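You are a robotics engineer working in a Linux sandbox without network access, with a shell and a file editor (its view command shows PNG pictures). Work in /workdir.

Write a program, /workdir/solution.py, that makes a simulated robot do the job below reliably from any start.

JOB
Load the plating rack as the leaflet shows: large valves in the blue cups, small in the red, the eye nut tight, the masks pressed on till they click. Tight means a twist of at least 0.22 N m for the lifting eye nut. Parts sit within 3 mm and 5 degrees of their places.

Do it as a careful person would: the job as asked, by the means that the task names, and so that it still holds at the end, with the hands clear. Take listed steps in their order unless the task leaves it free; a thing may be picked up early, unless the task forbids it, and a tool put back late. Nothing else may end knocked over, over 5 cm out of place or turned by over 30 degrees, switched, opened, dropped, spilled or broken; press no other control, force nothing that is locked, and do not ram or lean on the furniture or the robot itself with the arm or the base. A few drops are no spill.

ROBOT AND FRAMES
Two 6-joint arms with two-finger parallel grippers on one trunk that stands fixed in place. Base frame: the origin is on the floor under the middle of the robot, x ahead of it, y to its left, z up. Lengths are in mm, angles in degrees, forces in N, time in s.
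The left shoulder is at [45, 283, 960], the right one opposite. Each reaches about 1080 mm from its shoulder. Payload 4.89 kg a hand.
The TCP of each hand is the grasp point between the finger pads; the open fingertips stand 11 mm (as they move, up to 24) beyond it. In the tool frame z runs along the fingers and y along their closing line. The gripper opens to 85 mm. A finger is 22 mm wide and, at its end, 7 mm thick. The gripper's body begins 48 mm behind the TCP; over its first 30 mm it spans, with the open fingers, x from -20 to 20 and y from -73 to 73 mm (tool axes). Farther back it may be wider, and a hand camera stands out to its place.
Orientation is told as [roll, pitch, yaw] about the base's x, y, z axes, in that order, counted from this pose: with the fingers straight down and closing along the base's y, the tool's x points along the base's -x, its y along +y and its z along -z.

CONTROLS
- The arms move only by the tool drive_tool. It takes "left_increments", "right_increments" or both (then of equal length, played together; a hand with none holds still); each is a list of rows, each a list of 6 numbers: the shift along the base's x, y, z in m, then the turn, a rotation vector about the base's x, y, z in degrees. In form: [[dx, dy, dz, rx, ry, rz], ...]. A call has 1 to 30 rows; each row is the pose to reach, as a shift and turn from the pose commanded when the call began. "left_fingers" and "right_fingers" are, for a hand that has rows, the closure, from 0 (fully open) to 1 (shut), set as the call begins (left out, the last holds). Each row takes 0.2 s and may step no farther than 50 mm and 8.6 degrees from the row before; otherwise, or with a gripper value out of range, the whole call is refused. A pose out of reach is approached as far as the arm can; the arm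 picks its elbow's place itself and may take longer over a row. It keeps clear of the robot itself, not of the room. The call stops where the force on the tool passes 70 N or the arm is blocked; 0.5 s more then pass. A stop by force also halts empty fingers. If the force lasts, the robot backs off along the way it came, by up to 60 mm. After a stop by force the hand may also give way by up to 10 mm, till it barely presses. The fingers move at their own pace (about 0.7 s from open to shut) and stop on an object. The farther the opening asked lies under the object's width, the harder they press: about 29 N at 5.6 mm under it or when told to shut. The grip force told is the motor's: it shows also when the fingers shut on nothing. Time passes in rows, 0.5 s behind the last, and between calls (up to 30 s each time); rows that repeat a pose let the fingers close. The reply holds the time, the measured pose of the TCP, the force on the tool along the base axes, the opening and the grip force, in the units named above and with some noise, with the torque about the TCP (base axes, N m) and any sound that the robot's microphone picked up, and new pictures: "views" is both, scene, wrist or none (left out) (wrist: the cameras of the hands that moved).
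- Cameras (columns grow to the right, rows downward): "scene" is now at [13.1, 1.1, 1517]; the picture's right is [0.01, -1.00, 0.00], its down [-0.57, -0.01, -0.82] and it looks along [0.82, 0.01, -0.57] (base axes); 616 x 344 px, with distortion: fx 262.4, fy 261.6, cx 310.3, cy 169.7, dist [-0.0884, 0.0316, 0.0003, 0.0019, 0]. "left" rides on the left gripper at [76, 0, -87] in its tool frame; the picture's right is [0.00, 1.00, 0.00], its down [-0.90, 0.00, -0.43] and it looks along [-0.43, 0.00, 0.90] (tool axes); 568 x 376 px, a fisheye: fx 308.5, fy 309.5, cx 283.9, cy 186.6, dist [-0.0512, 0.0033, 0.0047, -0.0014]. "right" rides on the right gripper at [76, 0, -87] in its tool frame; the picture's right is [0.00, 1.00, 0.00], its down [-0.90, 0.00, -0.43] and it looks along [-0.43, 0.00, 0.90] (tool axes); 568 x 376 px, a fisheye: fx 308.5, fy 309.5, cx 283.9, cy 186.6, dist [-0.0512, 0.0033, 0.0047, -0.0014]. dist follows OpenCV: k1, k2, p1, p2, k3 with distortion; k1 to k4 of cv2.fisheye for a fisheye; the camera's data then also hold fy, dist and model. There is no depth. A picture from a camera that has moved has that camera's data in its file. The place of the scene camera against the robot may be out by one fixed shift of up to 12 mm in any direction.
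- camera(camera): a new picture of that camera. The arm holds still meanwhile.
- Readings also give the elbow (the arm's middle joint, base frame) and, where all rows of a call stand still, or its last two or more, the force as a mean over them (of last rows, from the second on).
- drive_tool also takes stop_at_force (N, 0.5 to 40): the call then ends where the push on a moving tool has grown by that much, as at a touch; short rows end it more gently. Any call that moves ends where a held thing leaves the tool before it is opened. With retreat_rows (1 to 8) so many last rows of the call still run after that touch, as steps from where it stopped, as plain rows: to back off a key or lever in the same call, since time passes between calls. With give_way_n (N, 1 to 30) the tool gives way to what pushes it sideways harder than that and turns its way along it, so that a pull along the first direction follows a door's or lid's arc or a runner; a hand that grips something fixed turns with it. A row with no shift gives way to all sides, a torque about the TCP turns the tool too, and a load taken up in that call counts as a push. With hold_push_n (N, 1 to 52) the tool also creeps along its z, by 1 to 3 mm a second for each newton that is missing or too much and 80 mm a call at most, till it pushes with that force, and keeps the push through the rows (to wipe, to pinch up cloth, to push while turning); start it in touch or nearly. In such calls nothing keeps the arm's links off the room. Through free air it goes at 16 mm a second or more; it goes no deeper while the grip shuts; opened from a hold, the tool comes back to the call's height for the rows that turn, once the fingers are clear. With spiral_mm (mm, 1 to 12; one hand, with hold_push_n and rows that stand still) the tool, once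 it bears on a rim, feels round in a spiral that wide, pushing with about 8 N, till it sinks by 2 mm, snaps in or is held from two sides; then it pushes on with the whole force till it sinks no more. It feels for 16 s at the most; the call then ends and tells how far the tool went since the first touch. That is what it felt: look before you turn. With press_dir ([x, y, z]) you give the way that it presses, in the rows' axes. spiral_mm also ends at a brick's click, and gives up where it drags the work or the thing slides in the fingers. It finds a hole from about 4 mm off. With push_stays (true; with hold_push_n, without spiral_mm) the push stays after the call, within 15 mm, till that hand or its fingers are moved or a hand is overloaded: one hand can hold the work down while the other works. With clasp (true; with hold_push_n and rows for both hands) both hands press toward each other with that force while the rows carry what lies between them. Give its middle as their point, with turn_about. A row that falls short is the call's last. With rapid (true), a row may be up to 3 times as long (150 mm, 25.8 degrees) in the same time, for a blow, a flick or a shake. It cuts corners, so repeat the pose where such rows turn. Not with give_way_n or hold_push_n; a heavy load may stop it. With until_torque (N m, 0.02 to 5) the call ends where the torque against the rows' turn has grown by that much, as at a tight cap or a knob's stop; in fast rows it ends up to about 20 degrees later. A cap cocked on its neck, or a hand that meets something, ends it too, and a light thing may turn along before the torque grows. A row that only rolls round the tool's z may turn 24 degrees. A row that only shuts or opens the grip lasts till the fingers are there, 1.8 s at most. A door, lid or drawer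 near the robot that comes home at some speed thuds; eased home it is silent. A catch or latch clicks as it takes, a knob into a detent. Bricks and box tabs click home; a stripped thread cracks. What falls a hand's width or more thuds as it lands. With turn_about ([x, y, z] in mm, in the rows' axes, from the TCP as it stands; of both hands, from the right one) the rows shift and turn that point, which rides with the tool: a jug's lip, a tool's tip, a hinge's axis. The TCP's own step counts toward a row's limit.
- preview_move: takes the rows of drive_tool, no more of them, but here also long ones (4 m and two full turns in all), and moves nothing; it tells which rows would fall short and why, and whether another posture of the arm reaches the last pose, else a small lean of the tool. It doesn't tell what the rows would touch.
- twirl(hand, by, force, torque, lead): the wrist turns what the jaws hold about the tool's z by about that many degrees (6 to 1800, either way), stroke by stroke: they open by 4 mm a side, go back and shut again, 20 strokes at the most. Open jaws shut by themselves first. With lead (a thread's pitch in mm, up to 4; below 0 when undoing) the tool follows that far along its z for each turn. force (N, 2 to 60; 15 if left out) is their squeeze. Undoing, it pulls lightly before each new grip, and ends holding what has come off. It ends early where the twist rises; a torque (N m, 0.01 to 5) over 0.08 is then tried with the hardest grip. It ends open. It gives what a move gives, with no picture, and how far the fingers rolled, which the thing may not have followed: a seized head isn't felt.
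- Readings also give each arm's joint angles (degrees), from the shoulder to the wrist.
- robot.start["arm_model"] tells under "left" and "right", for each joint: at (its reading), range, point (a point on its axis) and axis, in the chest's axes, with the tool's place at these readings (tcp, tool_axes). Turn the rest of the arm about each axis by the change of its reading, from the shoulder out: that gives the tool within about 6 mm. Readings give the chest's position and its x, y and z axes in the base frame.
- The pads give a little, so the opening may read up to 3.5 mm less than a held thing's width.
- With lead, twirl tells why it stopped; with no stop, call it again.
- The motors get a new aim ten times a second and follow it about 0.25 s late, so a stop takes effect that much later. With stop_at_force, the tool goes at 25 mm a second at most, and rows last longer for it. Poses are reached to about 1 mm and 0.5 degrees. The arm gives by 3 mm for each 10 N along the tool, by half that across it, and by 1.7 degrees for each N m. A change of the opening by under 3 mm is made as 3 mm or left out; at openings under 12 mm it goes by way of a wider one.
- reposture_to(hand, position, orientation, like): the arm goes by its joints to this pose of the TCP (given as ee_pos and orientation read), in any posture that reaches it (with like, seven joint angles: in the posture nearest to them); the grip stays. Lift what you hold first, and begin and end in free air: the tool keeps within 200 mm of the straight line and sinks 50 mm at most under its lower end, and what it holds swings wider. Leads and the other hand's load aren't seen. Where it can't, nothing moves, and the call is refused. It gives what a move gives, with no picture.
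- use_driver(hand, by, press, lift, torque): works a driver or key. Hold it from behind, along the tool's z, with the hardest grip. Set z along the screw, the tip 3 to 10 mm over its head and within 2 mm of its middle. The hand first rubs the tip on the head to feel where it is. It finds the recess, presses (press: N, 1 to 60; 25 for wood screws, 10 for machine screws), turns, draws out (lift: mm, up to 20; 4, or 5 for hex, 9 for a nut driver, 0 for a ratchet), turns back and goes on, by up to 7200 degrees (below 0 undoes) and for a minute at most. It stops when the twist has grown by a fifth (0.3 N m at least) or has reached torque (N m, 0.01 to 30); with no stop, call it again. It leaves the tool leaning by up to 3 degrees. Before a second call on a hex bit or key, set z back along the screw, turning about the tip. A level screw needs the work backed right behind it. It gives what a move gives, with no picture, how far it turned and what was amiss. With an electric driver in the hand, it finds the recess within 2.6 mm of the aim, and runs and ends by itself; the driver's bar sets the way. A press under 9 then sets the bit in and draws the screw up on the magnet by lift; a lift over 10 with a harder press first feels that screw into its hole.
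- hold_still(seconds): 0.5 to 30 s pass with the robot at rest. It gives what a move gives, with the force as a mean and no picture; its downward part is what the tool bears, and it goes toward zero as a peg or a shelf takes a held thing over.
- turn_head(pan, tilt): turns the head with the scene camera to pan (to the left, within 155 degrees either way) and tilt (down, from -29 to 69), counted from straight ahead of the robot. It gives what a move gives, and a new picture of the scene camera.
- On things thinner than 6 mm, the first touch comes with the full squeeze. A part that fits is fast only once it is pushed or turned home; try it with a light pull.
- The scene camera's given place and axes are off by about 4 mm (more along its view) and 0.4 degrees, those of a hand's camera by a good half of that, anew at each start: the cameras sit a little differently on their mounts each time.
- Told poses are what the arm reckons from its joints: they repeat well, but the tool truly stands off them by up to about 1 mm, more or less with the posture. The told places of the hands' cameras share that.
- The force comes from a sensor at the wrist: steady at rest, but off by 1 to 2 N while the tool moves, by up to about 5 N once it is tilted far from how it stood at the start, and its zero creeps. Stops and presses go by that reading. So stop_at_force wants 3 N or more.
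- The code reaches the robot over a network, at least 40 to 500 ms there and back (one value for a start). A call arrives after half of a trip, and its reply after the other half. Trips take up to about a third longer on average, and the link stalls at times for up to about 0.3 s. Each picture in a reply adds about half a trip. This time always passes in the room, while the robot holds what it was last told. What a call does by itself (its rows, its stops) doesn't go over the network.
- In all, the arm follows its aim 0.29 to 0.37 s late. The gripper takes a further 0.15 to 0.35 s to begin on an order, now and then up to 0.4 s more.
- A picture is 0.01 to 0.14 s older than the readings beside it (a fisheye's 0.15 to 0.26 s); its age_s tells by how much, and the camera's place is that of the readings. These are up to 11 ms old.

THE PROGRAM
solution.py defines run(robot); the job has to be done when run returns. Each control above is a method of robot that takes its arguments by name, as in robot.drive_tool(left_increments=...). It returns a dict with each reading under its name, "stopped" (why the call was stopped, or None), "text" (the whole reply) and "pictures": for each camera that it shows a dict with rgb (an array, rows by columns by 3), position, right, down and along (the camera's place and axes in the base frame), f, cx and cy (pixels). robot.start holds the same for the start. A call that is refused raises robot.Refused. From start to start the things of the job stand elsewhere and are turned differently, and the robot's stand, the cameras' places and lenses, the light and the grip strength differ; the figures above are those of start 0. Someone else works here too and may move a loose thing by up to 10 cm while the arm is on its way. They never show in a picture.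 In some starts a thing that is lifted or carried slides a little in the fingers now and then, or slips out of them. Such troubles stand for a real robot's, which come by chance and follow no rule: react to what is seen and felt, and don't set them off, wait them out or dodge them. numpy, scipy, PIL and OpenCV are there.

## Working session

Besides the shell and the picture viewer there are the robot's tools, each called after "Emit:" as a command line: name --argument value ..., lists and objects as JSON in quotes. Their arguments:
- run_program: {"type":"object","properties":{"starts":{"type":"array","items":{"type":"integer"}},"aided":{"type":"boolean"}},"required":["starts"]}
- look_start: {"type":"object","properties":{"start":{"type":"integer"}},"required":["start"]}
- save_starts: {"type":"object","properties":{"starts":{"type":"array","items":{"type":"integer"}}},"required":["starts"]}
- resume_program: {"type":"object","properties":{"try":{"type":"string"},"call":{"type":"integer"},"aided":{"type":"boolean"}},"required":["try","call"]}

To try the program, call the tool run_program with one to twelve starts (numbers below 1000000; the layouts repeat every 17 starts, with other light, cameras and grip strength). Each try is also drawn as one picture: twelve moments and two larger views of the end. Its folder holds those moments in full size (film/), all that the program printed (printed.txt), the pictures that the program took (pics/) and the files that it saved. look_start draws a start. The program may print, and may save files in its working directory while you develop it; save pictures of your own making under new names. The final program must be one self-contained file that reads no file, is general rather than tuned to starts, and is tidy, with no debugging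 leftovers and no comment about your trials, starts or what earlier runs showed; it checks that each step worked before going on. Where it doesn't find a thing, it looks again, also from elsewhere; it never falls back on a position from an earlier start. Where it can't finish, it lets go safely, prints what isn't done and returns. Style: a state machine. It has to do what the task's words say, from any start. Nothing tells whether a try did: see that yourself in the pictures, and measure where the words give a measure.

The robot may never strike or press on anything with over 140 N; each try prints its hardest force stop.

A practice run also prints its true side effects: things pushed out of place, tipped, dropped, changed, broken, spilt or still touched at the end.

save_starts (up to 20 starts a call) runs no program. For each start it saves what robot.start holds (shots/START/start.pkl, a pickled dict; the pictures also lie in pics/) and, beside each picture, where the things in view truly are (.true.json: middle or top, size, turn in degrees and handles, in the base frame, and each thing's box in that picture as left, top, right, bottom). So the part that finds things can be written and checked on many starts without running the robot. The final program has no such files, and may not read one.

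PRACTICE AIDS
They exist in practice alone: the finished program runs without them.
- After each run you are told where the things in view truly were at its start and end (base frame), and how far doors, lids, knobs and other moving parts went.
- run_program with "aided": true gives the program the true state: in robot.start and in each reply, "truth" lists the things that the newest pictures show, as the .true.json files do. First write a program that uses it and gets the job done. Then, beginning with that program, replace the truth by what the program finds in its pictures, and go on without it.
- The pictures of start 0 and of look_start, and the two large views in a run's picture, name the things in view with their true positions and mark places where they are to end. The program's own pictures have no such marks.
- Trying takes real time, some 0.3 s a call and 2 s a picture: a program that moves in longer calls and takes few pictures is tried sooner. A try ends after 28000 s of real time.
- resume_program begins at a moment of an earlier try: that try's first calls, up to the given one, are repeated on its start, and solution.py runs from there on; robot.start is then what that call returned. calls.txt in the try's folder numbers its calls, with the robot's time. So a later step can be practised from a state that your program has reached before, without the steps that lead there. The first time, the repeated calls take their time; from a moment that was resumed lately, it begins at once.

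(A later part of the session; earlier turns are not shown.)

Emit:
run_program --starts '[0]' --aided true

```text
start 0: the program ran to its end; ended at 31 s after 31 calls; force stops 0; side effects: none; picture: runs/003_start0/film.png
truly, at the start (base frame, mm): plating rack foot middle [861.0, 9.0, 798.0], turned -91.0 degrees; unplated intake valve middle [851.0, 328.0, 796.0], turned -62.0 degrees; unplated exhaust valve middle [903.0, 233.0, 796.0], turned -62.0 degrees; unplated intake valve middle [930.0, 309.0, 796.0], turned -62.0 degrees; unplated exhaust valve middle [877.0, 281.0, 796.0], turned -62.0 degrees; unplated intake valve middle [929.0, 186.0, 796.0], turned -62.0 degrees; unplated exhaust valve middle [904.0, 357.0, 796.0], turned -62.0 degrees; unplated intake valve middle [956.0, 262.0, 796.0], turned -62.0 degrees; unplated exhaust valve middle [981.0, 214.0, 796.0], turned -62.0 degrees; spacer sleeve middle [935.0, -350.0, 769.0], turned -72.0 degrees; stem spider middle [967.0, -179.0, 757.0], turned -88.0 degrees; tip mask middle [835.0, -155.0, 759.0], turned -90.0 degrees; tip mask middle [844.0, -204.0, 759.0], turned -98.0 degrees; tip mask middle [845.0, -242.0, 759.0], turned -121.0 degrees; tip mask middle [833.0, -286.0, 759.0], turned -92.0 degrees; tip mask middle [877.0, -144.0, 759.0], turned -95.0 degrees
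truly, at the end (base frame, mm): plating rack foot middle [861.0, 9.0, 798.0], turned -91.0 degrees; unplated intake valve middle [851.0, 328.0, 796.0], turned -62.0 degrees; unplated exhaust valve middle [903.0, 233.0, 796.0], turned -62.0 degrees; unplated intake valve middle [930.0, 309.0, 796.0], turned -62.0 degrees; unplated exhaust valve middle [877.0, 281.0, 796.0], turned -62.0 degrees; unplated intake valve middle [929.0, 186.0, 796.0], turned -62.0 degrees; unplated exhaust valve middle [904.0, 357.0, 796.0], turned -62.0 degrees; unplated intake valve middle [956.0, 262.0, 796.0], turned -62.0 degrees; unplated exhaust valve middle [981.0, 214.0, 796.0], turned -62.0 degrees; spacer sleeve middle [935.0, -350.0, 769.0], turned -72.0 degrees; stem spider middle [967.0, -179.0, 757.0], turned -88.0 degrees; tip mask middle [835.0, -155.0, 759.0], turned -90.0 degrees; tip mask middle [844.0, -204.0, 759.0], turned -98.0 degrees; tip mask middle [845.0, -242.0, 759.0], turned -121.0 degrees; tip mask middle [833.0, -286.0, 759.0], turned -92.0 degrees; tip mask middle [877.0, -144.0, 759.0], turned -95.0 degrees
ol's z of: [190.0, -150.0]
chest position: [-0.1, -0.1, 959.9]
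chest axes: [[1.0, -0.0001, 0.0], [0.0001, 1.0, 0.0], [0.0, 0.0, 1.0]]
head pan, tilt: [0.7, 34.6]
left t 6.4 [1019.6, 29.8, 960.2] [-0.1, -40.2, -0.3] F [-2.2, -1.4, 0.6] T [0.13, -0.2, 0.12] gap 85.1 0.1 J [17.2, 76.7, 0.0, 9.7, 125.4, 100.7, 13.1] None
left t 7.5 [1018.0, 19.4, 959.3] [-0.1, -40.2, -0.3] F [-1.4, -1.6, -0.1] T [0.17, -0.17, 0.13] gap 85.1 0.1 J [17.9, 80.9, 0.0, 1.2, 120.9, 101.1, 13.6] None
left t 8.6 [1016.9, 12.9, 950.6] [-0.2, -40.3, -0.3] F [-1.7, -0.9, 0.2] T [0.1, -0.18, 0.09] gap 85.1 0.1 J [18.3, 81.6, 0.0, 1.1, 121.6, 101.4, 13.9] None
left t 10.1 [1019.7, 60.3, 880.3] [-0.2, -40.3, 0.2] F [-1.7, -1.6, 0.3] T [0.17, -0.18, 0.15] gap 85.1 0.1 J [15.4, 73.8, 0.0, 27.6, 140.7, 99.8, 12.0] None
left t 11.5 [1020.1, 60.2, 959.5] [-0.1, -39.7, 0.2] F [-1.6, -1.4, 0.1] T [0.14, -0.19, 0.12] gap 85.1 0.1 J [15.3, 71.2, 0.0, 20.8, 130.7, 99.7, 12.1] None
left t 13.2 [870.1, 13.6, 950.7] [-0.2, -3.1, 0.1] F [0.1, 0.1, 0.4] T [0.01, 0.02, -0.01] gap 85.1 0.1 J [18.4, 72.4, 0.0, 2.9, 78.4, 90.8, 18.4] None
left t 14.7 [859.2, 9.7, 889.9] [0.3, 0.1, 0.0] F [-0.3, 0.1, 0.6] T [-0.02, -0.06, 0.02] gap 85.1 0.0 J [18.7, 69.5, 0.0, 17.2, 86.4, 90.3, 18.7] None
left t 17.2 [900.4, 270.6, 950.0] [-0.1, 0.0, 0.0] F [-0.2, -0.2, -0.1] T [0.03, -0.02, -0.01] gap 85.1 0.1 J [1.0, 55.7, 0.0, 35.4, 91.1, 89.9, 1.0] None
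left t 18.6 [900.0, 269.5, 890.2] [-0.1, 0.0, 0.0] F [-0.4, 0.1, 0.7] T [-0.02, -0.07, 0.02] gap 85.1 0.0 J [1.1, 56.8, 0.0, 42.2, 98.9, 89.9, 1.1] None
left t 21.5 [599.3, 350.4, 1099.2] [-0.1, 0.0, 0.0] F [-0.8, -0.1, 0.1] T [0.01, -0.12, 0.0] gap 85.1 0.2 J [-7.0, 5.0, 0.0, 91.1, 96.2, 89.9, -6.9] None
right t 24.2 [920.4, -250.2, 949.8] [-0.1, 0.0, 0.0] F [-0.3, -0.1, 0.4] T [-0.02, -0.06, -0.01] gap 85.1 0.0 J [2.4, 62.3, 0.0, 22.7, 85.0, 90.1, 2.4] None
right t 26.1 [849.7, -214.9, 830.1] [-0.1, 0.0, 0.0] F [0.5, -0.3, 0.1] T [0.03, 0.07, 0.0] gap 85.1 0.1 J [5.1, 53.1, 0.0, 58.3, 111.4, 90.1, 5.1] None
right t 27.7 [949.1, -183.7, 830.1] [0.4, -0.3, 0.0] F [-0.5, -0.4, -0.1] T [0.02, -0.07, -0.02] gap 85.1 0.0 J [6.4, 79.8, 0.0, 4.8, 85.0, 89.7, 6.4] None
right t 29.3 [960.4, -300.1, 849.5] [-0.2, 0.2, -0.1] F [-0.3, 0.3, 0.3] T [-0.05, -0.03, 0.01] gap 85.1 0.2 J [-0.8, 73.7, 0.0, 14.5, 87.9, 90.2, -0.8] None
right t 30.4 [967.2, -288.7, 849.7] [-0.2, -0.3, 0.0] F [-0.2, -0.2, 0.2] T [-0.01, -0.03, -0.01] gap 85.1 0.0 J [-0.1, 79.0, 0.0, 3.6, 82.8, 90.2, -0.1] None
```

```bash
cd /workdir/runs/003_start0; ls . pics; head -c 6000 printed.txt | tail -c 2500; cat calls.txt | head -20
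```

```text
.:
calls.txt
film
film.png
foot0.pkl
foot1.pkl
leaf0.pkl
leaf1.pkl
leaf2.pkl
leaf3.pkl
leaf4.pkl
masks0.pkl
nut0.pkl
parts0.pkl
pics
printed.txt
sleeve0.pkl
solution.py
spider0.pkl
tray0.pkl
tray1.pkl

pics:
000_left.json
000_left.png
000_right.json
000_right.png
000_scene.json
000_scene.png
003_left.json
003_left.png
006_left.json
006_left.png
008_left.json
008_left.png
010_left.json
010_left.png
012_left.json
012_left.png
016_left.json
016_left.png
018_left.json
018_left.png
021_left.json
021_left.png
023_left.json
023_left.png
027_right.json
027_right.png
029_right.json
029_right.png
031_right.json
031_right.png
034_right.json
034_right.png
036_right.json
036_right.png
ol's z of: [190.0, -150.0]
chest position: [-0.1, -0.1, 959.9]
chest axes: [[1.0, -0.0001, 0.0], [0.0001, 1.0, 0.0], [0.0, 0.0, 1.0]]
head pan, tilt: [0.7, 34.6]
left t 6.4 [1019.6, 29.8, 960.2] [-0.1, -40.2, -0.3] F [-2.2, -1.4, 0.6] T [0.13, -0.2, 0.12] gap 85.1 0.1 J [17.2, 76.7, 0.0, 9.7, 125.4, 100.7, 13.1] None
left t 7.5 [1018.0, 19.4, 959.3] [-0.1, -40.2, -0.3] F [-1.4, -1.6, -0.1] T [0.17, -0.17, 0.13] gap 85.1 0.1 J [17.9, 80.9, 0.0, 1.2, 120.9, 101.1, 13.6] None
left t 8.6 [1016.9, 12.9, 950.6] [-0.2, -40.3, -0.3] F [-1.7, -0.9, 0.2] T [0.1, -0.18, 0.09] gap 85.1 0.1 J [18.3, 81.6, 0.0, 1.1, 121.6, 101.4, 13.9] None
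left t 10.1 [1019.7, 60.3, 880.3] [-0.2, -40.3, 0.2] F [-1.7, -1.6, 0.3] T [0.17, -0.18, 0.15] gap 85.1 0.1 J [15.4, 73.8, 0.0, 27.6, 140.7, 99.8, 12.0] None
left t 11.5 [1020.1, 60.2, 959.5] [-0.1, -39.7, 0.2] F [-1.6, -1.4, 0.1] T [0.14, -0.19, 0.12] gap 85.1 0.1 J [15.3, 71.2, 0.0, 20.8, 130.7, 99.7, 12.1] None
left t 13.2 [870.1, 13.6, 950.7] [-0.2, -3.1, 0.1] F [0.1, 0.1, 0.4] T [0.01, 0.02, -0.01] gap 85.1 0.1 J [18.4, 72.4, 0.0, 2.9, 78.4, 90.8, 18.4] None
left t 14.7 [859.2, 9.7, 889.9] [0.3, 0.1, 0.0] F [-0.3, 0.1, 0.6] T [-0.02, -0.06, 0.02] gap 85.1 0.0 J [18.7, 69.5, 0.0, 17.2, 86.4, 90.3, 18.7] None
left t 17.2 [900.4, 270.6, 950.0] [-0.1, 0.0, 0.0] F [-0.2, -0.2, -0.1] T [0.03, -0.02, -0.01] gap 85.1 0.1 J [1.0, 55.7, 0.0, 35.4, 91.1, 89.9, 1.0] None
left t 18.6 [900.0, 269.5, 890.2] [-0.1, 0.0, 0.0] F [-0.4, 0.1, 0.7] T [-0.02, -0.07, 0.02] gap 85.1 0.0 J [1.1, 56.8, 0.0, 42.2, 98.9, 89.9, 1.1] None
left t 21.5 [599.3, 350.4, 1099.2] [-0.1, 0.0, 0.0] F [-0.8, -0.1, 0.1] T [0.01, -0.12, 0.0] gap 85.1 0.2 J [-7.0, 5.0, 0.0, 91.1, 96.2, 89.9, -6.9] None
right t 24.2 [920.4, -250.2, 949.8] [-0.1, 0.0, 0.0] F [-0.3, -0.1, 0.4] T [-0.02, -0.06, -0.01] gap 85.1 0.0 J [2.4, 62.3, 0.0, 22.7, 85.0, 90.1, 2.4] None
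right t 26.1 [849.7, -214.9, 830.1] [-0.1, 0.0, 0.0] F [0.5, -0.3, 0.1] T [0.03, 0.07, 0.0] gap 85.1 0.1 J [5.1, 53.1, 0.0, 58.3, 111.4, 90.1, 5.1] None
right t 27.7 [949.1, -183.7, 830.1] [0.4, -0.3, 0.0] F [-0.5, -0.4, -0.1] T [0.02, -0.07, -0.02] gap 85.1 0.0 J [6.4, 79.8, 0.0, 4.8, 85.0, 89.7, 6.4] None
right t 29.3 [960.4, -300.1, 849.5] [-0.2, 0.2, -0.1] F [-0.3, 0.3, 0.3] T [-0.05, -0.03, 0.01] gap 85.1 0.2 J [-0.8, 73.7, 0.0, 14.5, 87.9, 90.2, -0.8] None
right t 30.4 [967.2, -288.7, 849.7] [-0.2, -0.3, 0.0] F [-0.2, -0.2, 0.2] T [-0.01, -0.03, -0.01] gap 85.1 0.0 J [-0.1, 79.0, 0.0, 3.6, 82.8, 90.2, -0.1] None
1 1.8 s drive_tool
2 4.7 s drive_tool
3 4.8 s camera
4 6.4 s drive_tool
5 6.5 s camera
6 7.5 s drive_tool
7 7.6 s camera
8 8.6 s drive_tool
9 8.7 s camera
10 10.1 s drive_tool
11 10.1 s camera
12 11.5 s drive_tool
13 13.2 s drive_tool
14 13.3 s camera
15 14.7 s drive_tool
16 14.8 s camera
17 17.2 s drive_tool
18 17.2 s camera
19 18.6 s drive_tool
20 18.7 s camera
```

View /workdir/runs/003_start0/film.png

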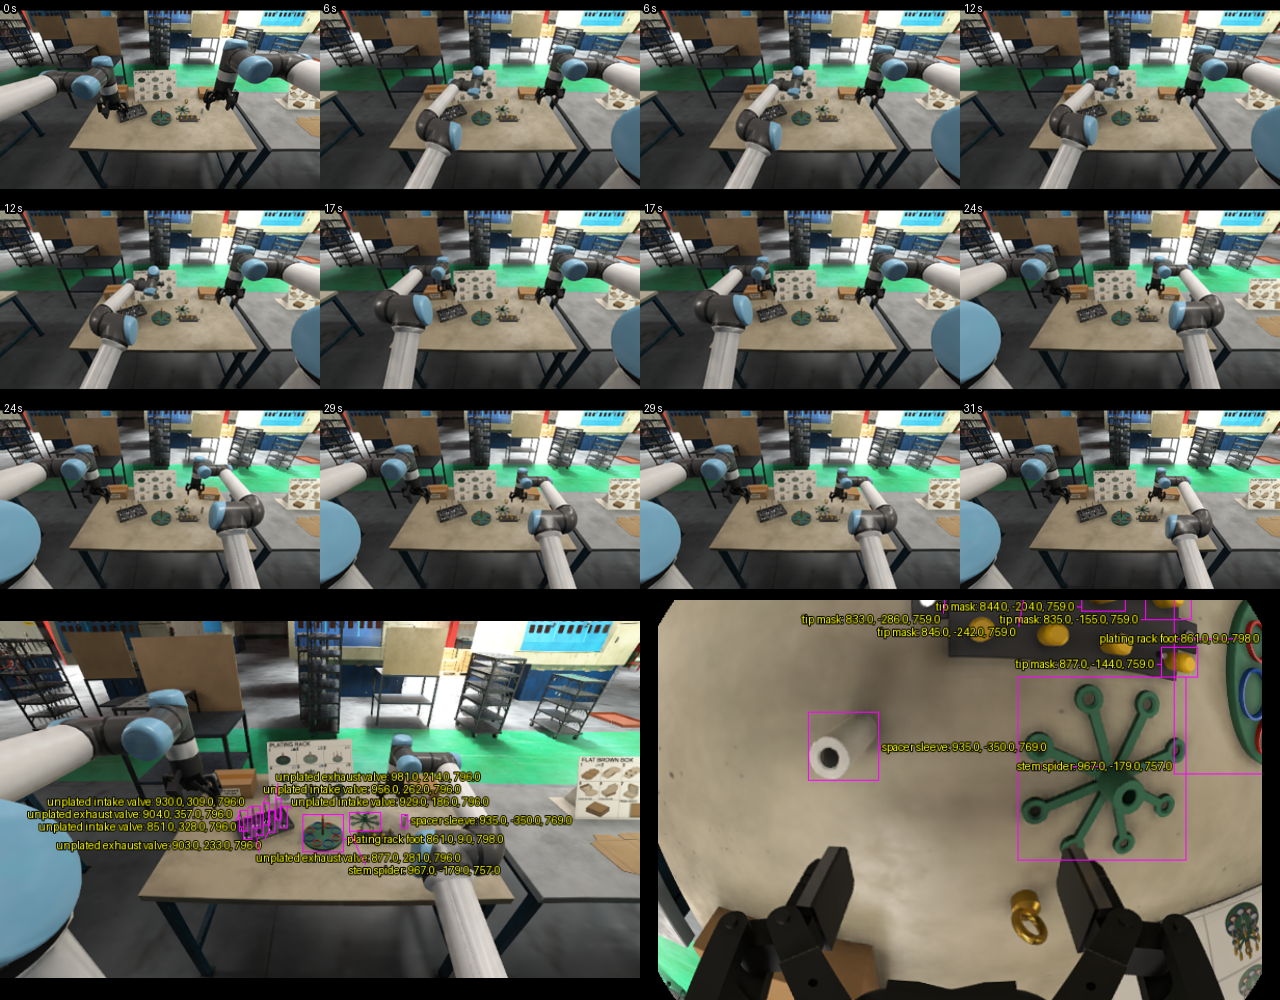

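```bash
cd /workdir; cat > dev/show.py <<'E'
import sys,pickle,cv2,numpy as np
# show.py out scale cols rot files...
out,sc,cols,rot=sys.argv[1],float(sys.argv[2]),int(sys.argv[3]),int(sys.argv[4])
ims=[]
for f in sys.argv[5:]:
    im=pickle.load(open(f,'rb'))['pic']['rgb'][:,:,::-1] if f.endswith('pkl') else cv2.imread(f)
    if rot: im=im[::-1,::-1]
    im=cv2.resize(np.ascontiguousarray(im),None,fx=sc,fy=sc,interpolation=cv2.INTER_CUBIC)
    cv2.putText(im,f.split('/')[-1],(5,18),0,0.55,(0,255,255),1)
    ims.append(im)
H=max(i.shape[0] for i in ims);W=max(i.shape[1] for i in ims)
ims=[cv2.copyMakeBorder(i,0,H-i.shape[0],0,W-i.shape[1],cv2.BORDER_CONSTANT) for i in ims]
while len(ims)%cols: ims.append(np.zeros_like(ims[0]))
cv2.imwrite(out,np.vstack([np.hstack(ims[i:i+cols]) for i in range(0,len(ims),cols)]))
E
R=runs/003_start0; python3 dev/show.py pics/a.png 1.7 2 1 $R/leaf0.pkl $R/leaf1.pkl $R/leaf3.pkl $R/leaf4.pkl;  python3 dev/show.py pics/b.png 1.7 2 1 $R/foot0.pkl $R/foot1.pkl $R/tray0.pkl $R/tray1.pkl; python3 dev/show.py pics/c.png 1.7 2 1 $R/parts0.pkl $R/masks0.pkl $R/spider0.pkl $R/sleeve0.pkl; head -c 5000 $R/printed.txt | tail -c 1700
```

```text
chest position: [-0.1, -0.1, 959.9]
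chest axes: [[1.0, -0.0001, 0.0], [0.0001, 1.0, 0.0], [0.0, 0.0, 1.0]]
head pan, tilt: [0.7, 34.6]
left t 6.4 [1019.6, 29.8, 960.2] [-0.1, -40.2, -0.3] F [-2.2, -1.4, 0.6] T [0.13, -0.2, 0.12] gap 85.1 0.1 J [17.2, 76.7, 0.0, 9.7, 125.4, 100.7, 13.1] None
left t 7.5 [1018.0, 19.4, 959.3] [-0.1, -40.2, -0.3] F [-1.4, -1.6, -0.1] T [0.17, -0.17, 0.13] gap 85.1 0.1 J [17.9, 80.9, 0.0, 1.2, 120.9, 101.1, 13.6] None
left t 8.6 [1016.9, 12.9, 950.6] [-0.2, -40.3, -0.3] F [-1.7, -0.9, 0.2] T [0.1, -0.18, 0.09] gap 85.1 0.1 J [18.3, 81.6, 0.0, 1.1, 121.6, 101.4, 13.9] None
left t 10.1 [1019.7, 60.3, 880.3] [-0.2, -40.3, 0.2] F [-1.7, -1.6, 0.3] T [0.17, -0.18, 0.15] gap 85.1 0.1 J [15.4, 73.8, 0.0, 27.6, 140.7, 99.8, 12.0] None
left t 11.5 [1020.1, 60.2, 959.5] [-0.1, -39.7, 0.2] F [-1.6, -1.4, 0.1] T [0.14, -0.19, 0.12] gap 85.1 0.1 J [15.3, 71.2, 0.0, 20.8, 130.7, 99.7, 12.1] None
left t 13.2 [870.1, 13.6, 950.7] [-0.2, -3.1, 0.1] F [0.1, 0.1, 0.4] T [0.01, 0.02, -0.01] gap 85.1 0.1 J [18.4, 72.4, 0.0, 2.9, 78.4, 90.8, 18.4] None
left t 14.7 [859.2, 9.7, 889.9] [0.3, 0.1, 0.0] F [-0.3, 0.1, 0.6] T [-0.02, -0.06, 0.02] gap 85.1 0.0 J [18.7, 69.5, 0.0, 17.2, 86.4, 90.3, 18.7] None
left t 17.2 [900.4, 270.6, 950.0] [-0.1, 0.0, 0.0] F [-0.2, -0.2, -0.1] T [0.03, -0.02, -0.01] gap 85.1 0.1 J [1.0, 55.7, 0.0, 35.4, 91.1, 89.9, 1.0] None
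left t 18.6 [900.0, 269.5, 890.2] [-0.1, 0.0, 0.0] F [-0.4, 0.1, 0.7] T [-0.02, -0.07, 0.02] gap 85.1 0.0 J [1.1, 56.8, 0.0, 42.2, 98.9, 89.9, 1.1] None
left t 21.5 [599.3, 350.4, 1099.2] [-0.1, 0.0, 0.0] F [-0.8, -0.1, 0.1] T [0.01, -0.12, 0.0] gap 85.1 0.2 J [-7.0, 5.0, 0.0, 91.1, 96.2, 89.9, -6.9] None
right t 2
```

View /workdir/pics/a.png

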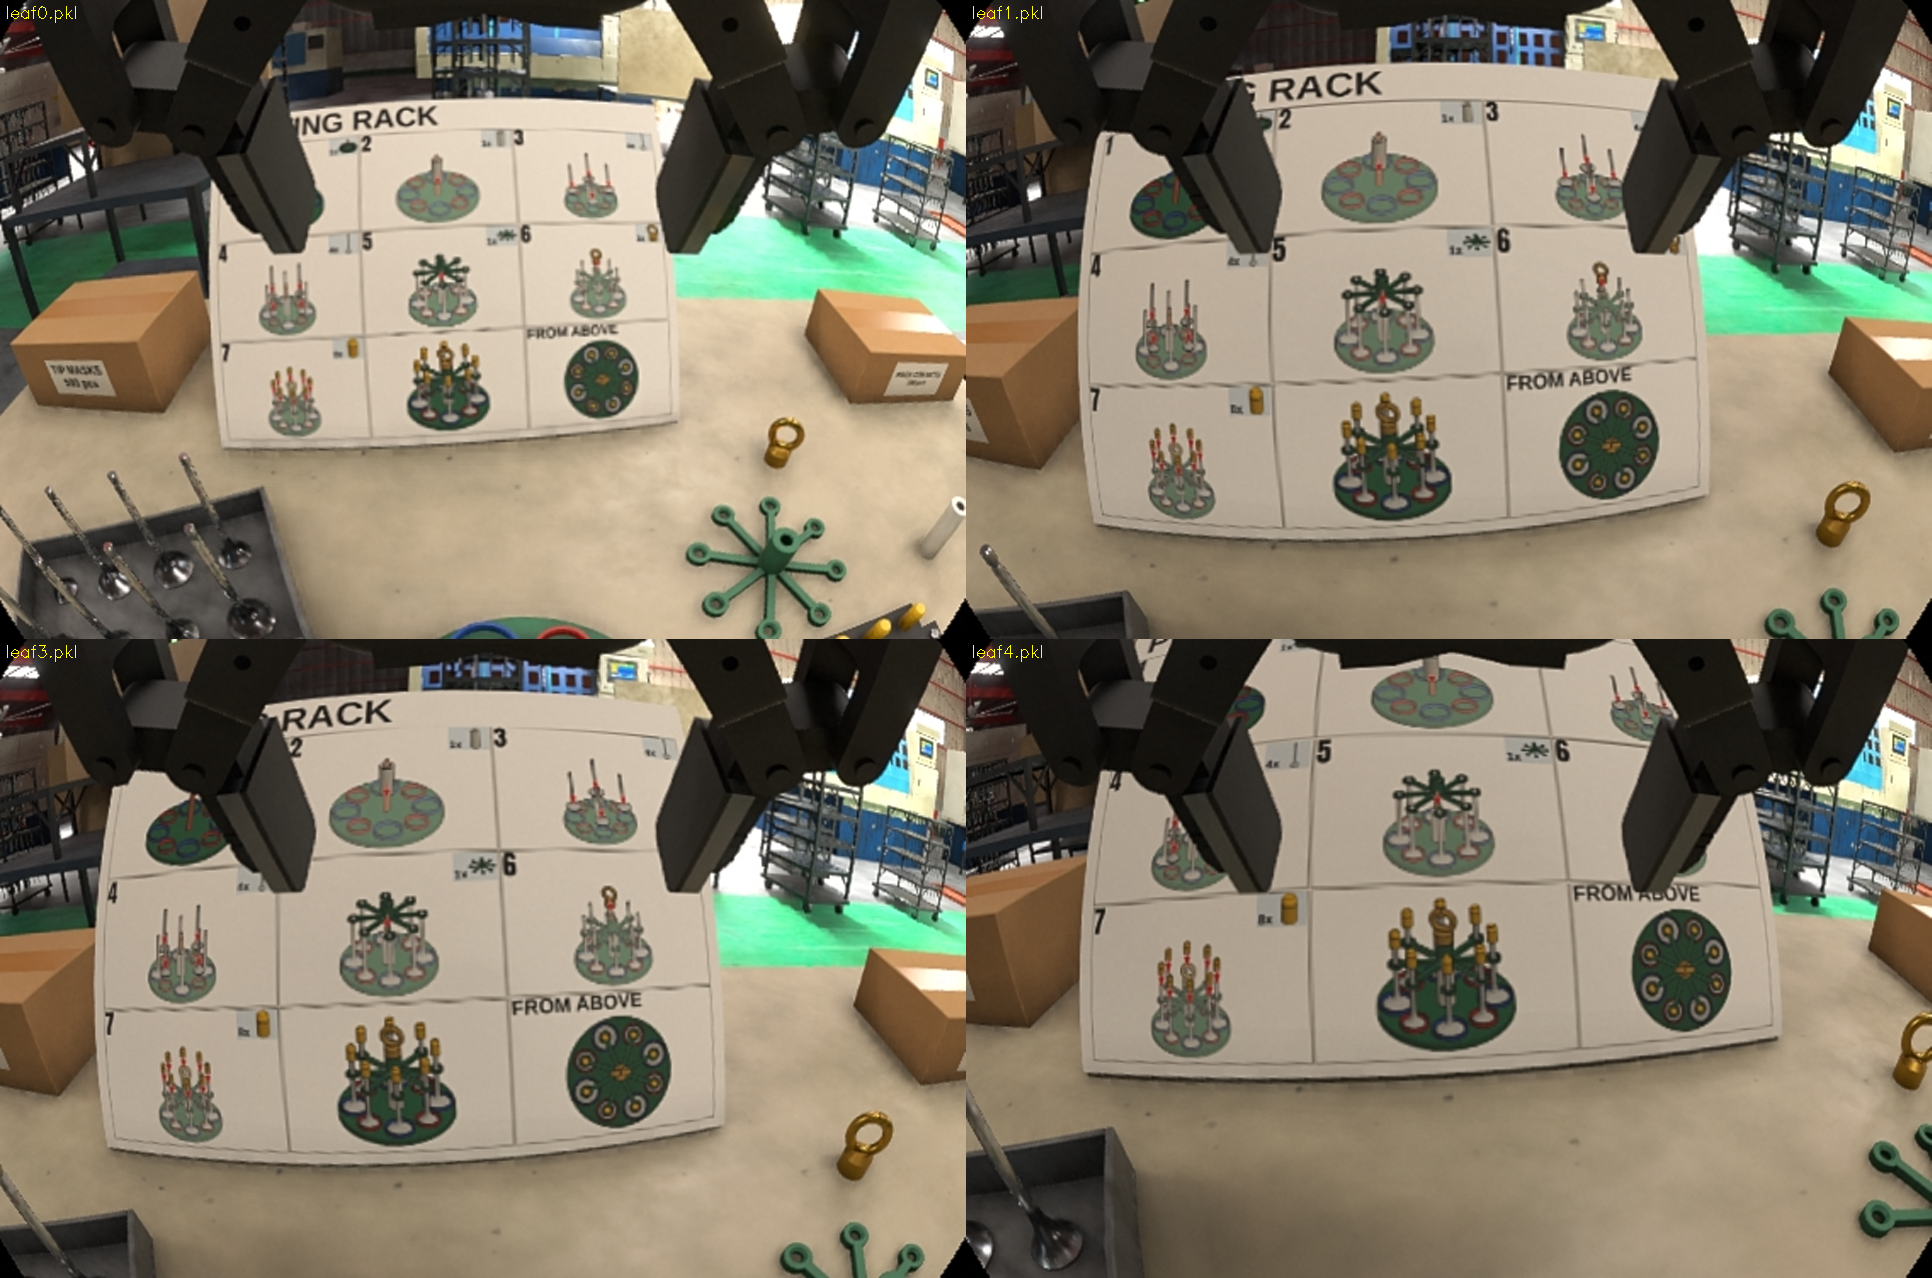

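View /workdir/pics/b.png

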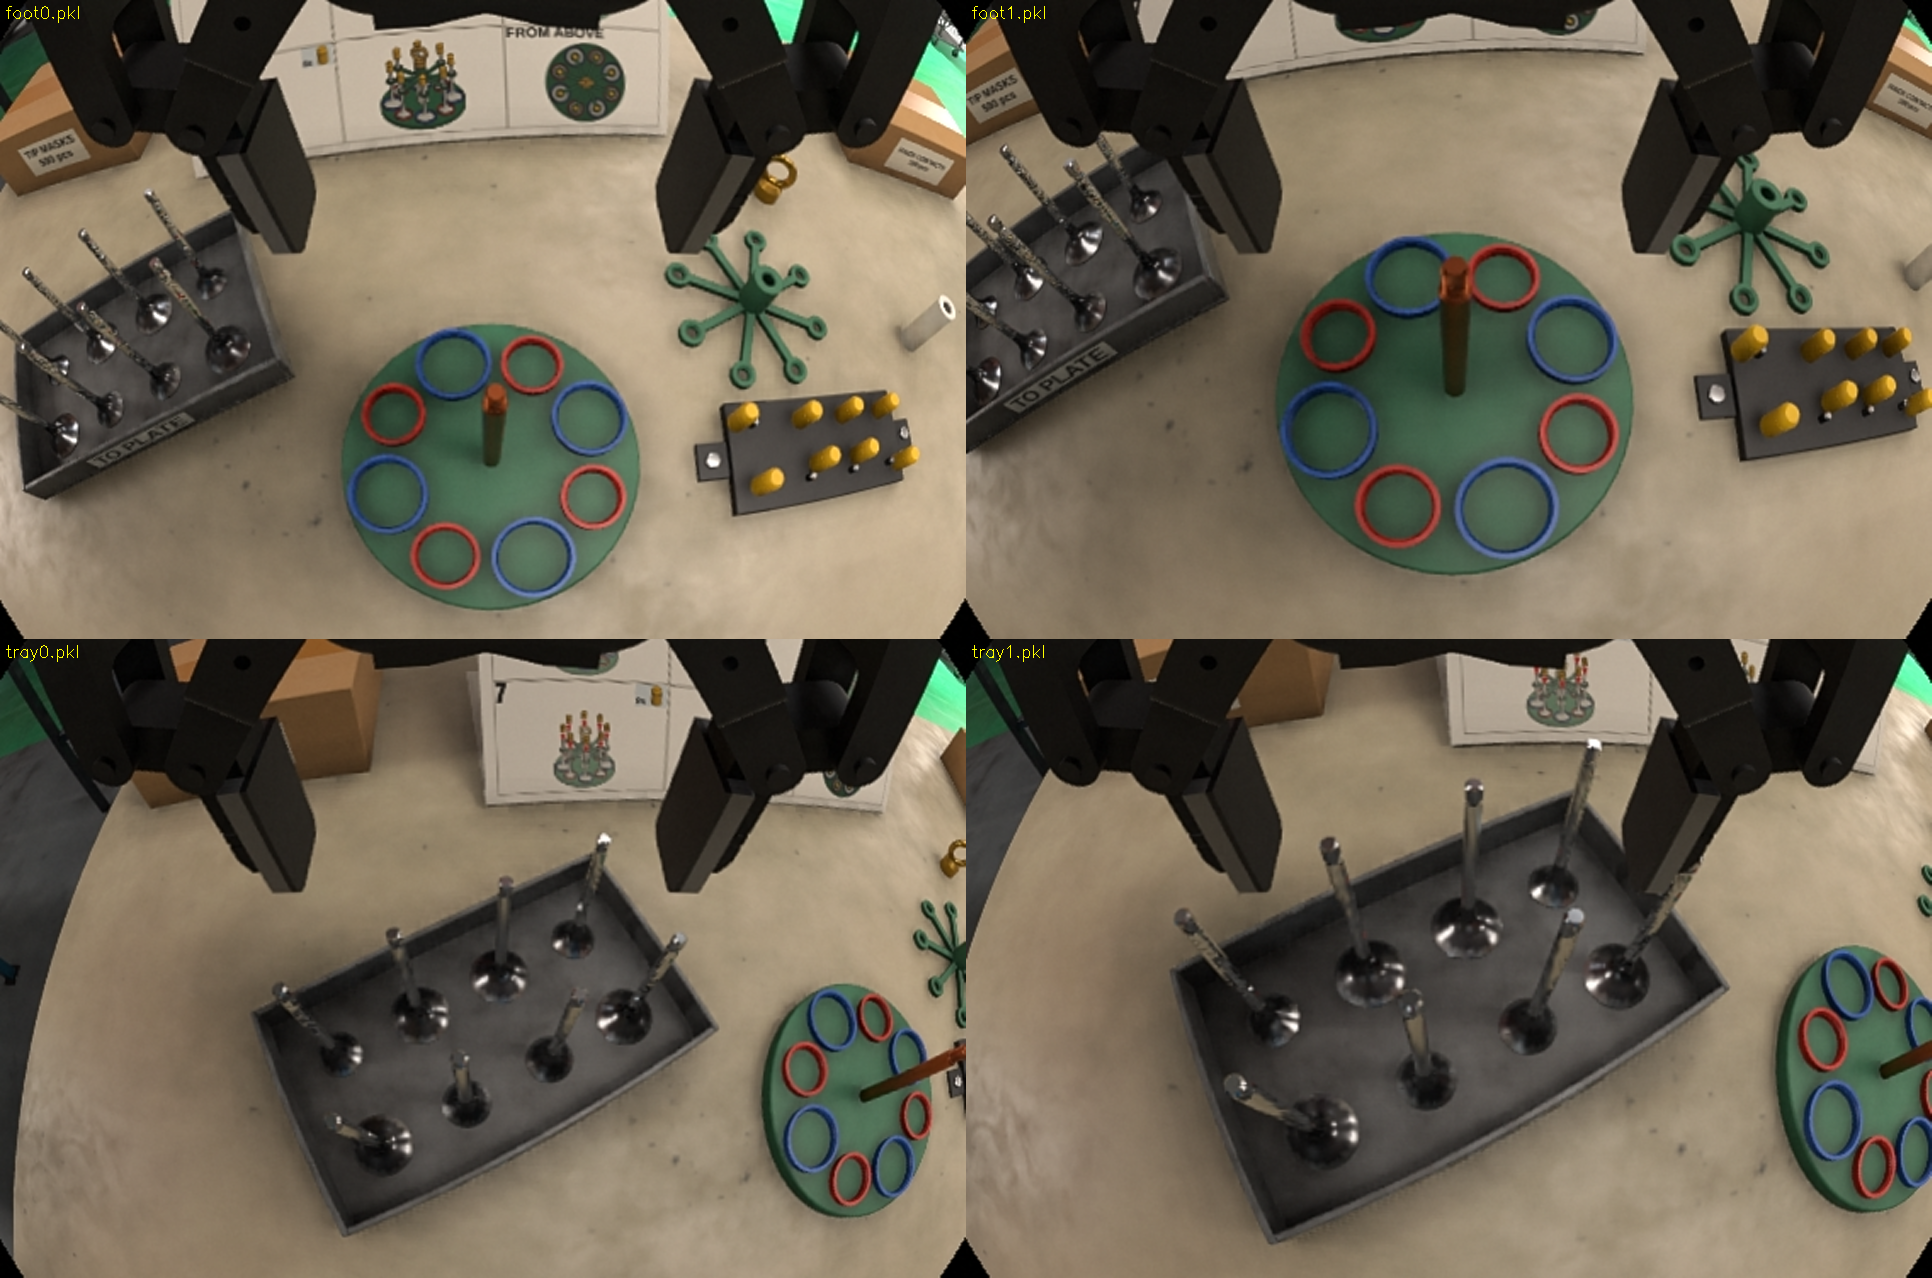

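View /workdir/pics/c.png

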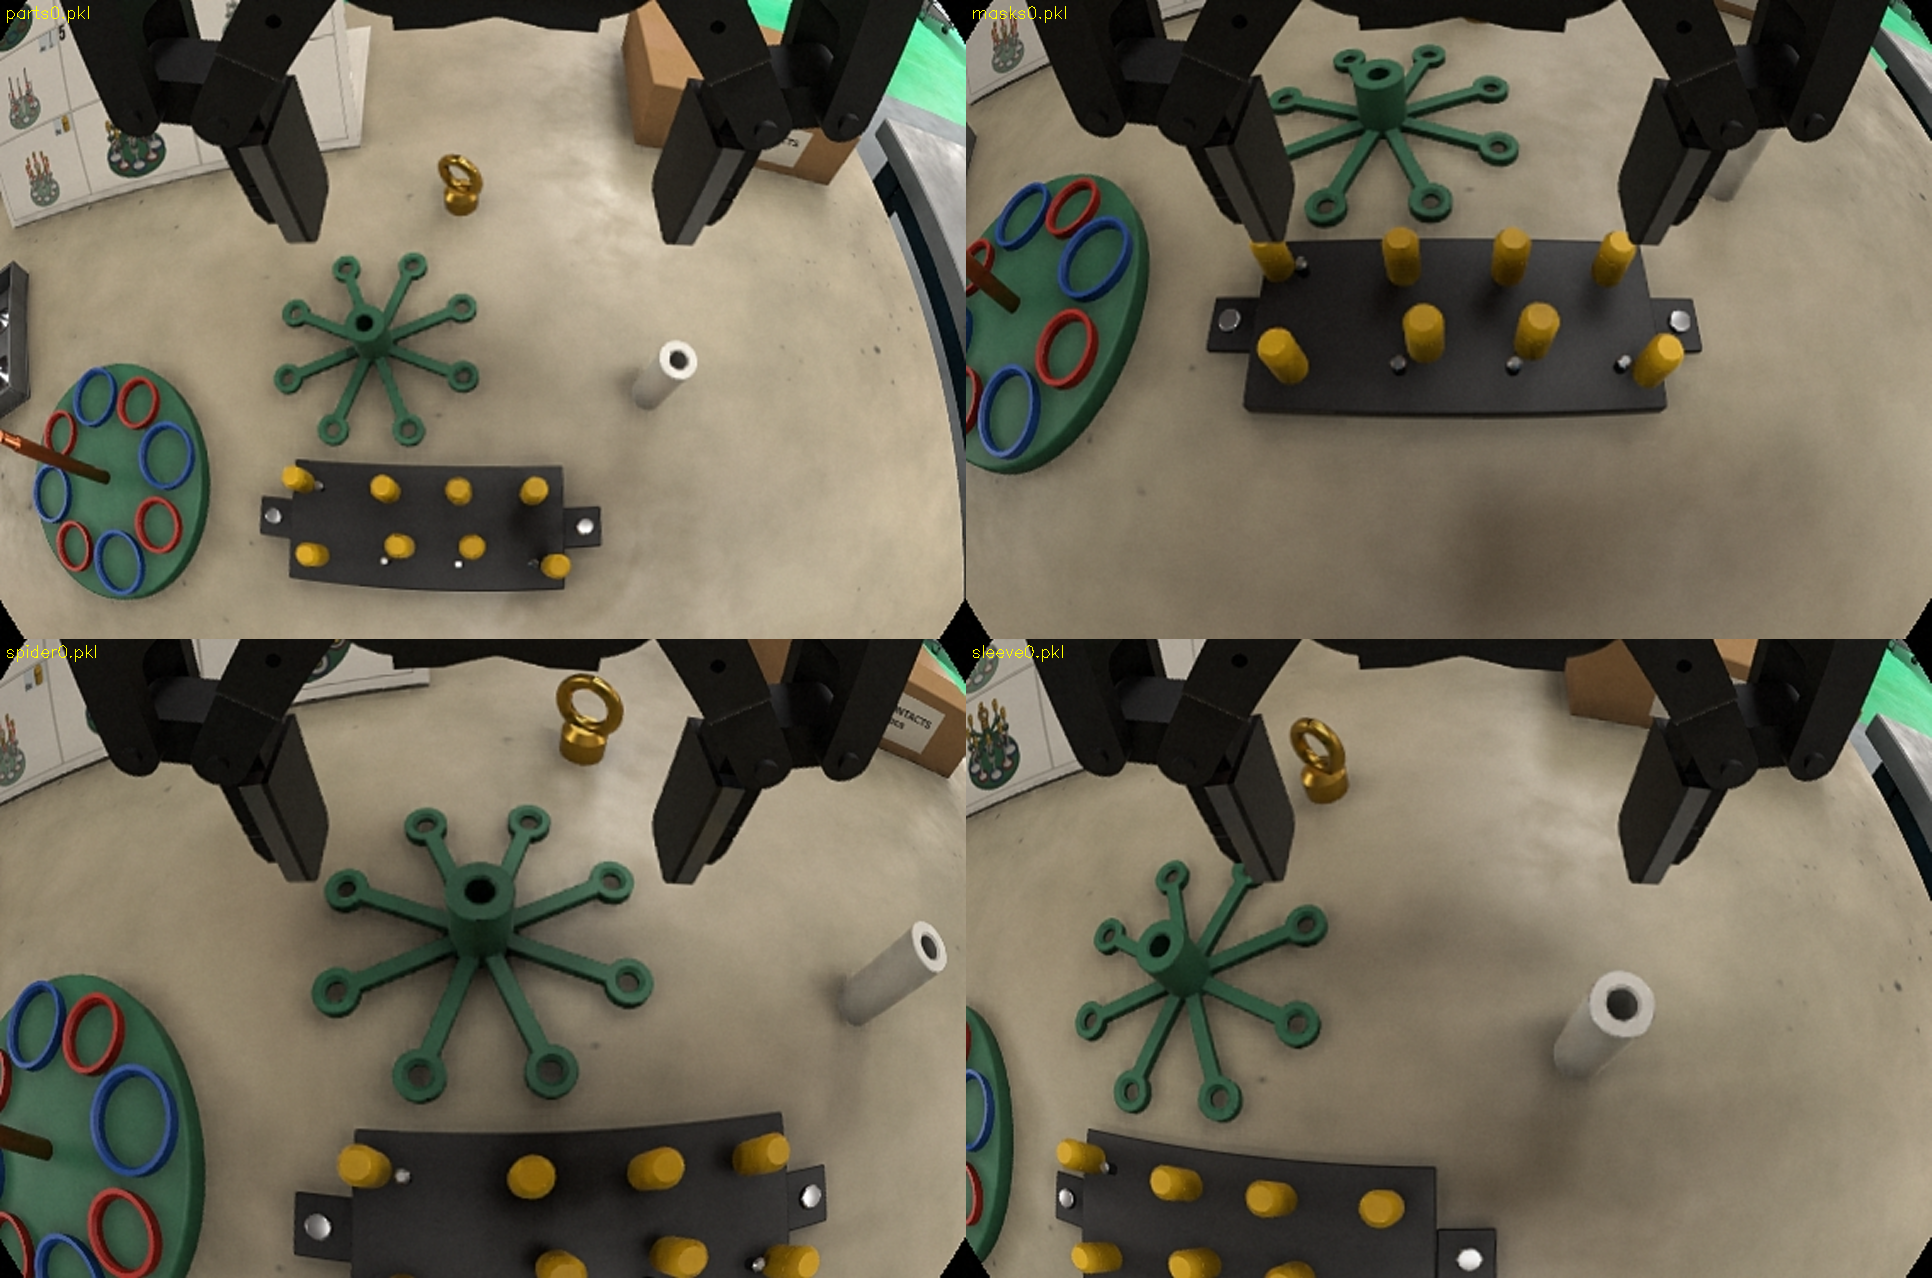

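```bash
cd /workdir; cat > dev/geo.py <<'E'
import numpy as np, cv2, pickle
from scipy.spatial.transform import Rotation as Rot
from scipy.optimize import least_squares
def load(f): return pickle.load(open(f,'rb'))
def proj(p,X):
    R=np.array([p['right'],p['down'],p['along']]); c=(np.asarray(X,float)-p['position'])@R.T
    r=np.hypot(c[...,0],c[...,1])+1e-9; k=p['dist']
    if p['model']=='fisheye':
        t=np.arctan2(r,c[...,2]); d=t*(1+k[0]*t**2+k[1]*t**4+k[2]*t**6+k[3]*t**8)
        return np.stack([p['cx']+p['f']*d*c[...,0]/r,p['cy']+p['fy']*d*c[...,1]/r],-1)
    x,y=c[...,0]/c[...,2],c[...,1]/c[...,2]; q=x*x+y*y; g=1+k[0]*q+k[1]*q*q+k[4]*q**3
    return np.stack([p['cx']+p['f']*(x*g+2*k[2]*x*y+k[3]*(q+2*x*x)),p['cy']+p['fy']*(y*g+k[2]*(q+2*y*y)+2*k[3]*x*y)],-1)
def ray(p,uv):
    uv=np.asarray(uv,float); x=(uv[...,0]-p['cx'])/p['f']; y=(uv[...,1]-p['cy'])/p['fy']; k=p['dist']
    d=np.hypot(x,y)+1e-12; t=d.copy()
    for _ in range(10): t=d/(1+k[0]*t**2+k[1]*t**4+k[2]*t**6+k[3]*t**8)
    c=np.stack([np.sin(t)*x/d,np.sin(t)*y/d,np.cos(t)],-1)
    return c@np.array([p['right'],p['down'],p['along']])
def atz(p,uv,z):
    r=ray(p,uv); return p['position']+r*((z-p['position'][2])/r[...,2])[...,None]
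def ortho(p,cx,cy,z,half,res):
    g=np.arange(-half,half+1e-6,res); X,Y=np.meshgrid(cx-g,cy-g,indexing='ij')
    uv=proj(p,np.stack([X,Y,np.full_like(X,z)],-1)).astype(np.float32)
    return cv2.remap(p['rgb'],uv[...,0],uv[...,1],cv2.INTER_CUBIC)
E
cat > dev/k.py <<'E'
import sys; sys.path.insert(0,'dev')
from geo import *
d=load('shots/0/start.pkl')
for h in ['left','right']:
    m=d['arm_model'][h]
    P=np.array(m['point']);A=np.array(m['axis'])
    print(h,m['at']); 
    def fk(q):
        R=np.eye(3);t=np.zeros(3);pts=[]
        for i in range(7):
            pts.append(R@P[i]+t)
            if not A[i].any(): continue
            Q=Rot.from_rotvec(A[i]*np.radians(q[i]-m['at'][i])).as_matrix()
            t=t+R@(P[i]-Q@P[i]);R=R@Q
        return np.array(pts),R@m['tcp']+t,R@np.array(m['tool_axes']).T
    np.set_printoptions(precision=1,suppress=True)
    print(fk([0,90,0,0,90,90,0]))
    if h=='left': print(fk([18.3, 81.6, 0.0, 1.1, 121.6, 101.4, 13.9])[1]+[0,0,960])
p=load('runs/003_start0/parts0.pkl')['pic']
print(atz(p,[568-461/1.7,376-203/1.7],745))
print(load('runs/003_start0/parts0.pkl')['read']['text'])
p=load('runs/003_start0/leaf0.pkl')['pic']
print('leaflet foot',atz(p,[[568-222/1.7,376-448/1.7],[568-678/1.7,376-423/1.7]],740))
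d=load('shots/0/start.pkl');p=d['pictures']['left']
print('table edge',atz(p,[[10,148],[280,131],[508,146]],740))
p=d['pictures']['right']
print('table edge',atz(p,[[85,139],[280,128],[560,143]],740))
E
python3 dev/k.py
```

```text
left [6.24, -2.73, 0.0, 102.66, 99.87, 89.99, 6.18]
(array([[  60. ,  420. ,    0. ],
       [  60. ,  282. ,    0. ],
       [  60. ,  282. ,    0. ],
       [ 485. ,  413. ,   -0. ],
       [ 877. ,  413.1,    0. ],
       [ 877. ,  286. ,    0. ],
       [ 977. ,  286.1, -100. ]]), array([ 977. ,  286.1, -242. ]), array([[-1., -0.,  0.],
       [-0.,  1.,  0.],
       [-0.,  0., -1.]]))
[1016.6   13.   950.1]
right [4.18, -5.56, 0.0, 95.46, 89.91, 90.05, 4.16]
(array([[  60. , -420. ,    0. ],
       [  60.1, -282. ,    0. ],
       [  60.1, -282. ,    0. ],
       [ 485.1, -413. ,    0.1],
       [ 877.1, -413.1,    0.1],
       [ 877.1, -286.1,    0.1],
       [ 977.1, -286.1,  -99.9]]), array([ 977.1, -286. , -242. ]), array([[-1.,  0., -0.],
       [ 0.,  1., -0.],
       [ 0., -0., -1.]]))
[1075.  -235.3  745. ]
clock: 24.2
left_ee_pos: [599.6, 350.4, 1099.3]
left_orientation: [-0.1, 0.0, 0.0]
left_force: [-0.8, 0.3, 0.3]
left_ft_torque: [-0.05, -0.12, 0.0]
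left_finger_gap: 85.1
left_grip_force: 0.1
left_joint angles: [-6.9, 5.1, 0.0, 91.0, 96.1, 89.9, -6.9]
left_elbow: [98.1, 417.9, 1383.0]
right_ee_pos: [920.4, -250.2, 949.8]
right_orientation: [-0.1, 0.0, 0.0]
right_force: [-0.3, -0.1, 0.4]
right_ft_torque: [-0.02, -0.06, -0.01]
right_finger_gap: 85.1
right_grip_force: 0.0
right_joint angles: [2.4, 62.3, 0.0, 22.7, 85.0, 90.1, 2.4]
right_elbow: [436.0, -397.1, 1157.9]
right joints allow a turn about the tool's z of: [170.0, -170.0]
chest position: [-0.1, -0.1, 959.9]
chest axes: [[1.0, 0.0001, 0.0001], [-0.0001, 1.0, 0.0], [-0.0001, 0.0, 1.0]]
head pan, tilt: [0.7, 34.6]
leaflet foot [[1096.9  270.   740. ]
 [1138.5 -150.2  740. ]]
table edge [[ 543.3 -338.4  740. ]
 [ 546.1  230.1  740. ]
 [ 552.   638.6  740. ]]
table edge [[ 553.5 -644.4  740. ]
 [ 550.5 -261.1  740. ]
 [ 538.3  412.8  740. ]]
```

```bash
cd /workdir; cat > dev/m1.py <<'E'
import sys; sys.path.insert(0,'dev')
from geo import *
R='runs/003_start0/'
def grid(im,half,res,step=10):
    im=im.copy(); n=im.shape[0]
    for k in np.arange(-half//step*step,half+1,step):
        i=int(round((half+k)/res)); 
        if 0<=i<n:
            c=(255,255,255) if k else (255,0,255)
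            im[i,::6]=c; im[::6,i]=c
    return im
ims=[grid(ortho(load(R+f+'.pkl')['pic'],861,9,755,100,0.25),100,0.25) for f in ['foot1','tray1']]
cv2.imwrite('pics/a.png',np.hstack(ims)[:,:,::-1])
E
python3 dev/m1.py
```

```text
(no output)
```

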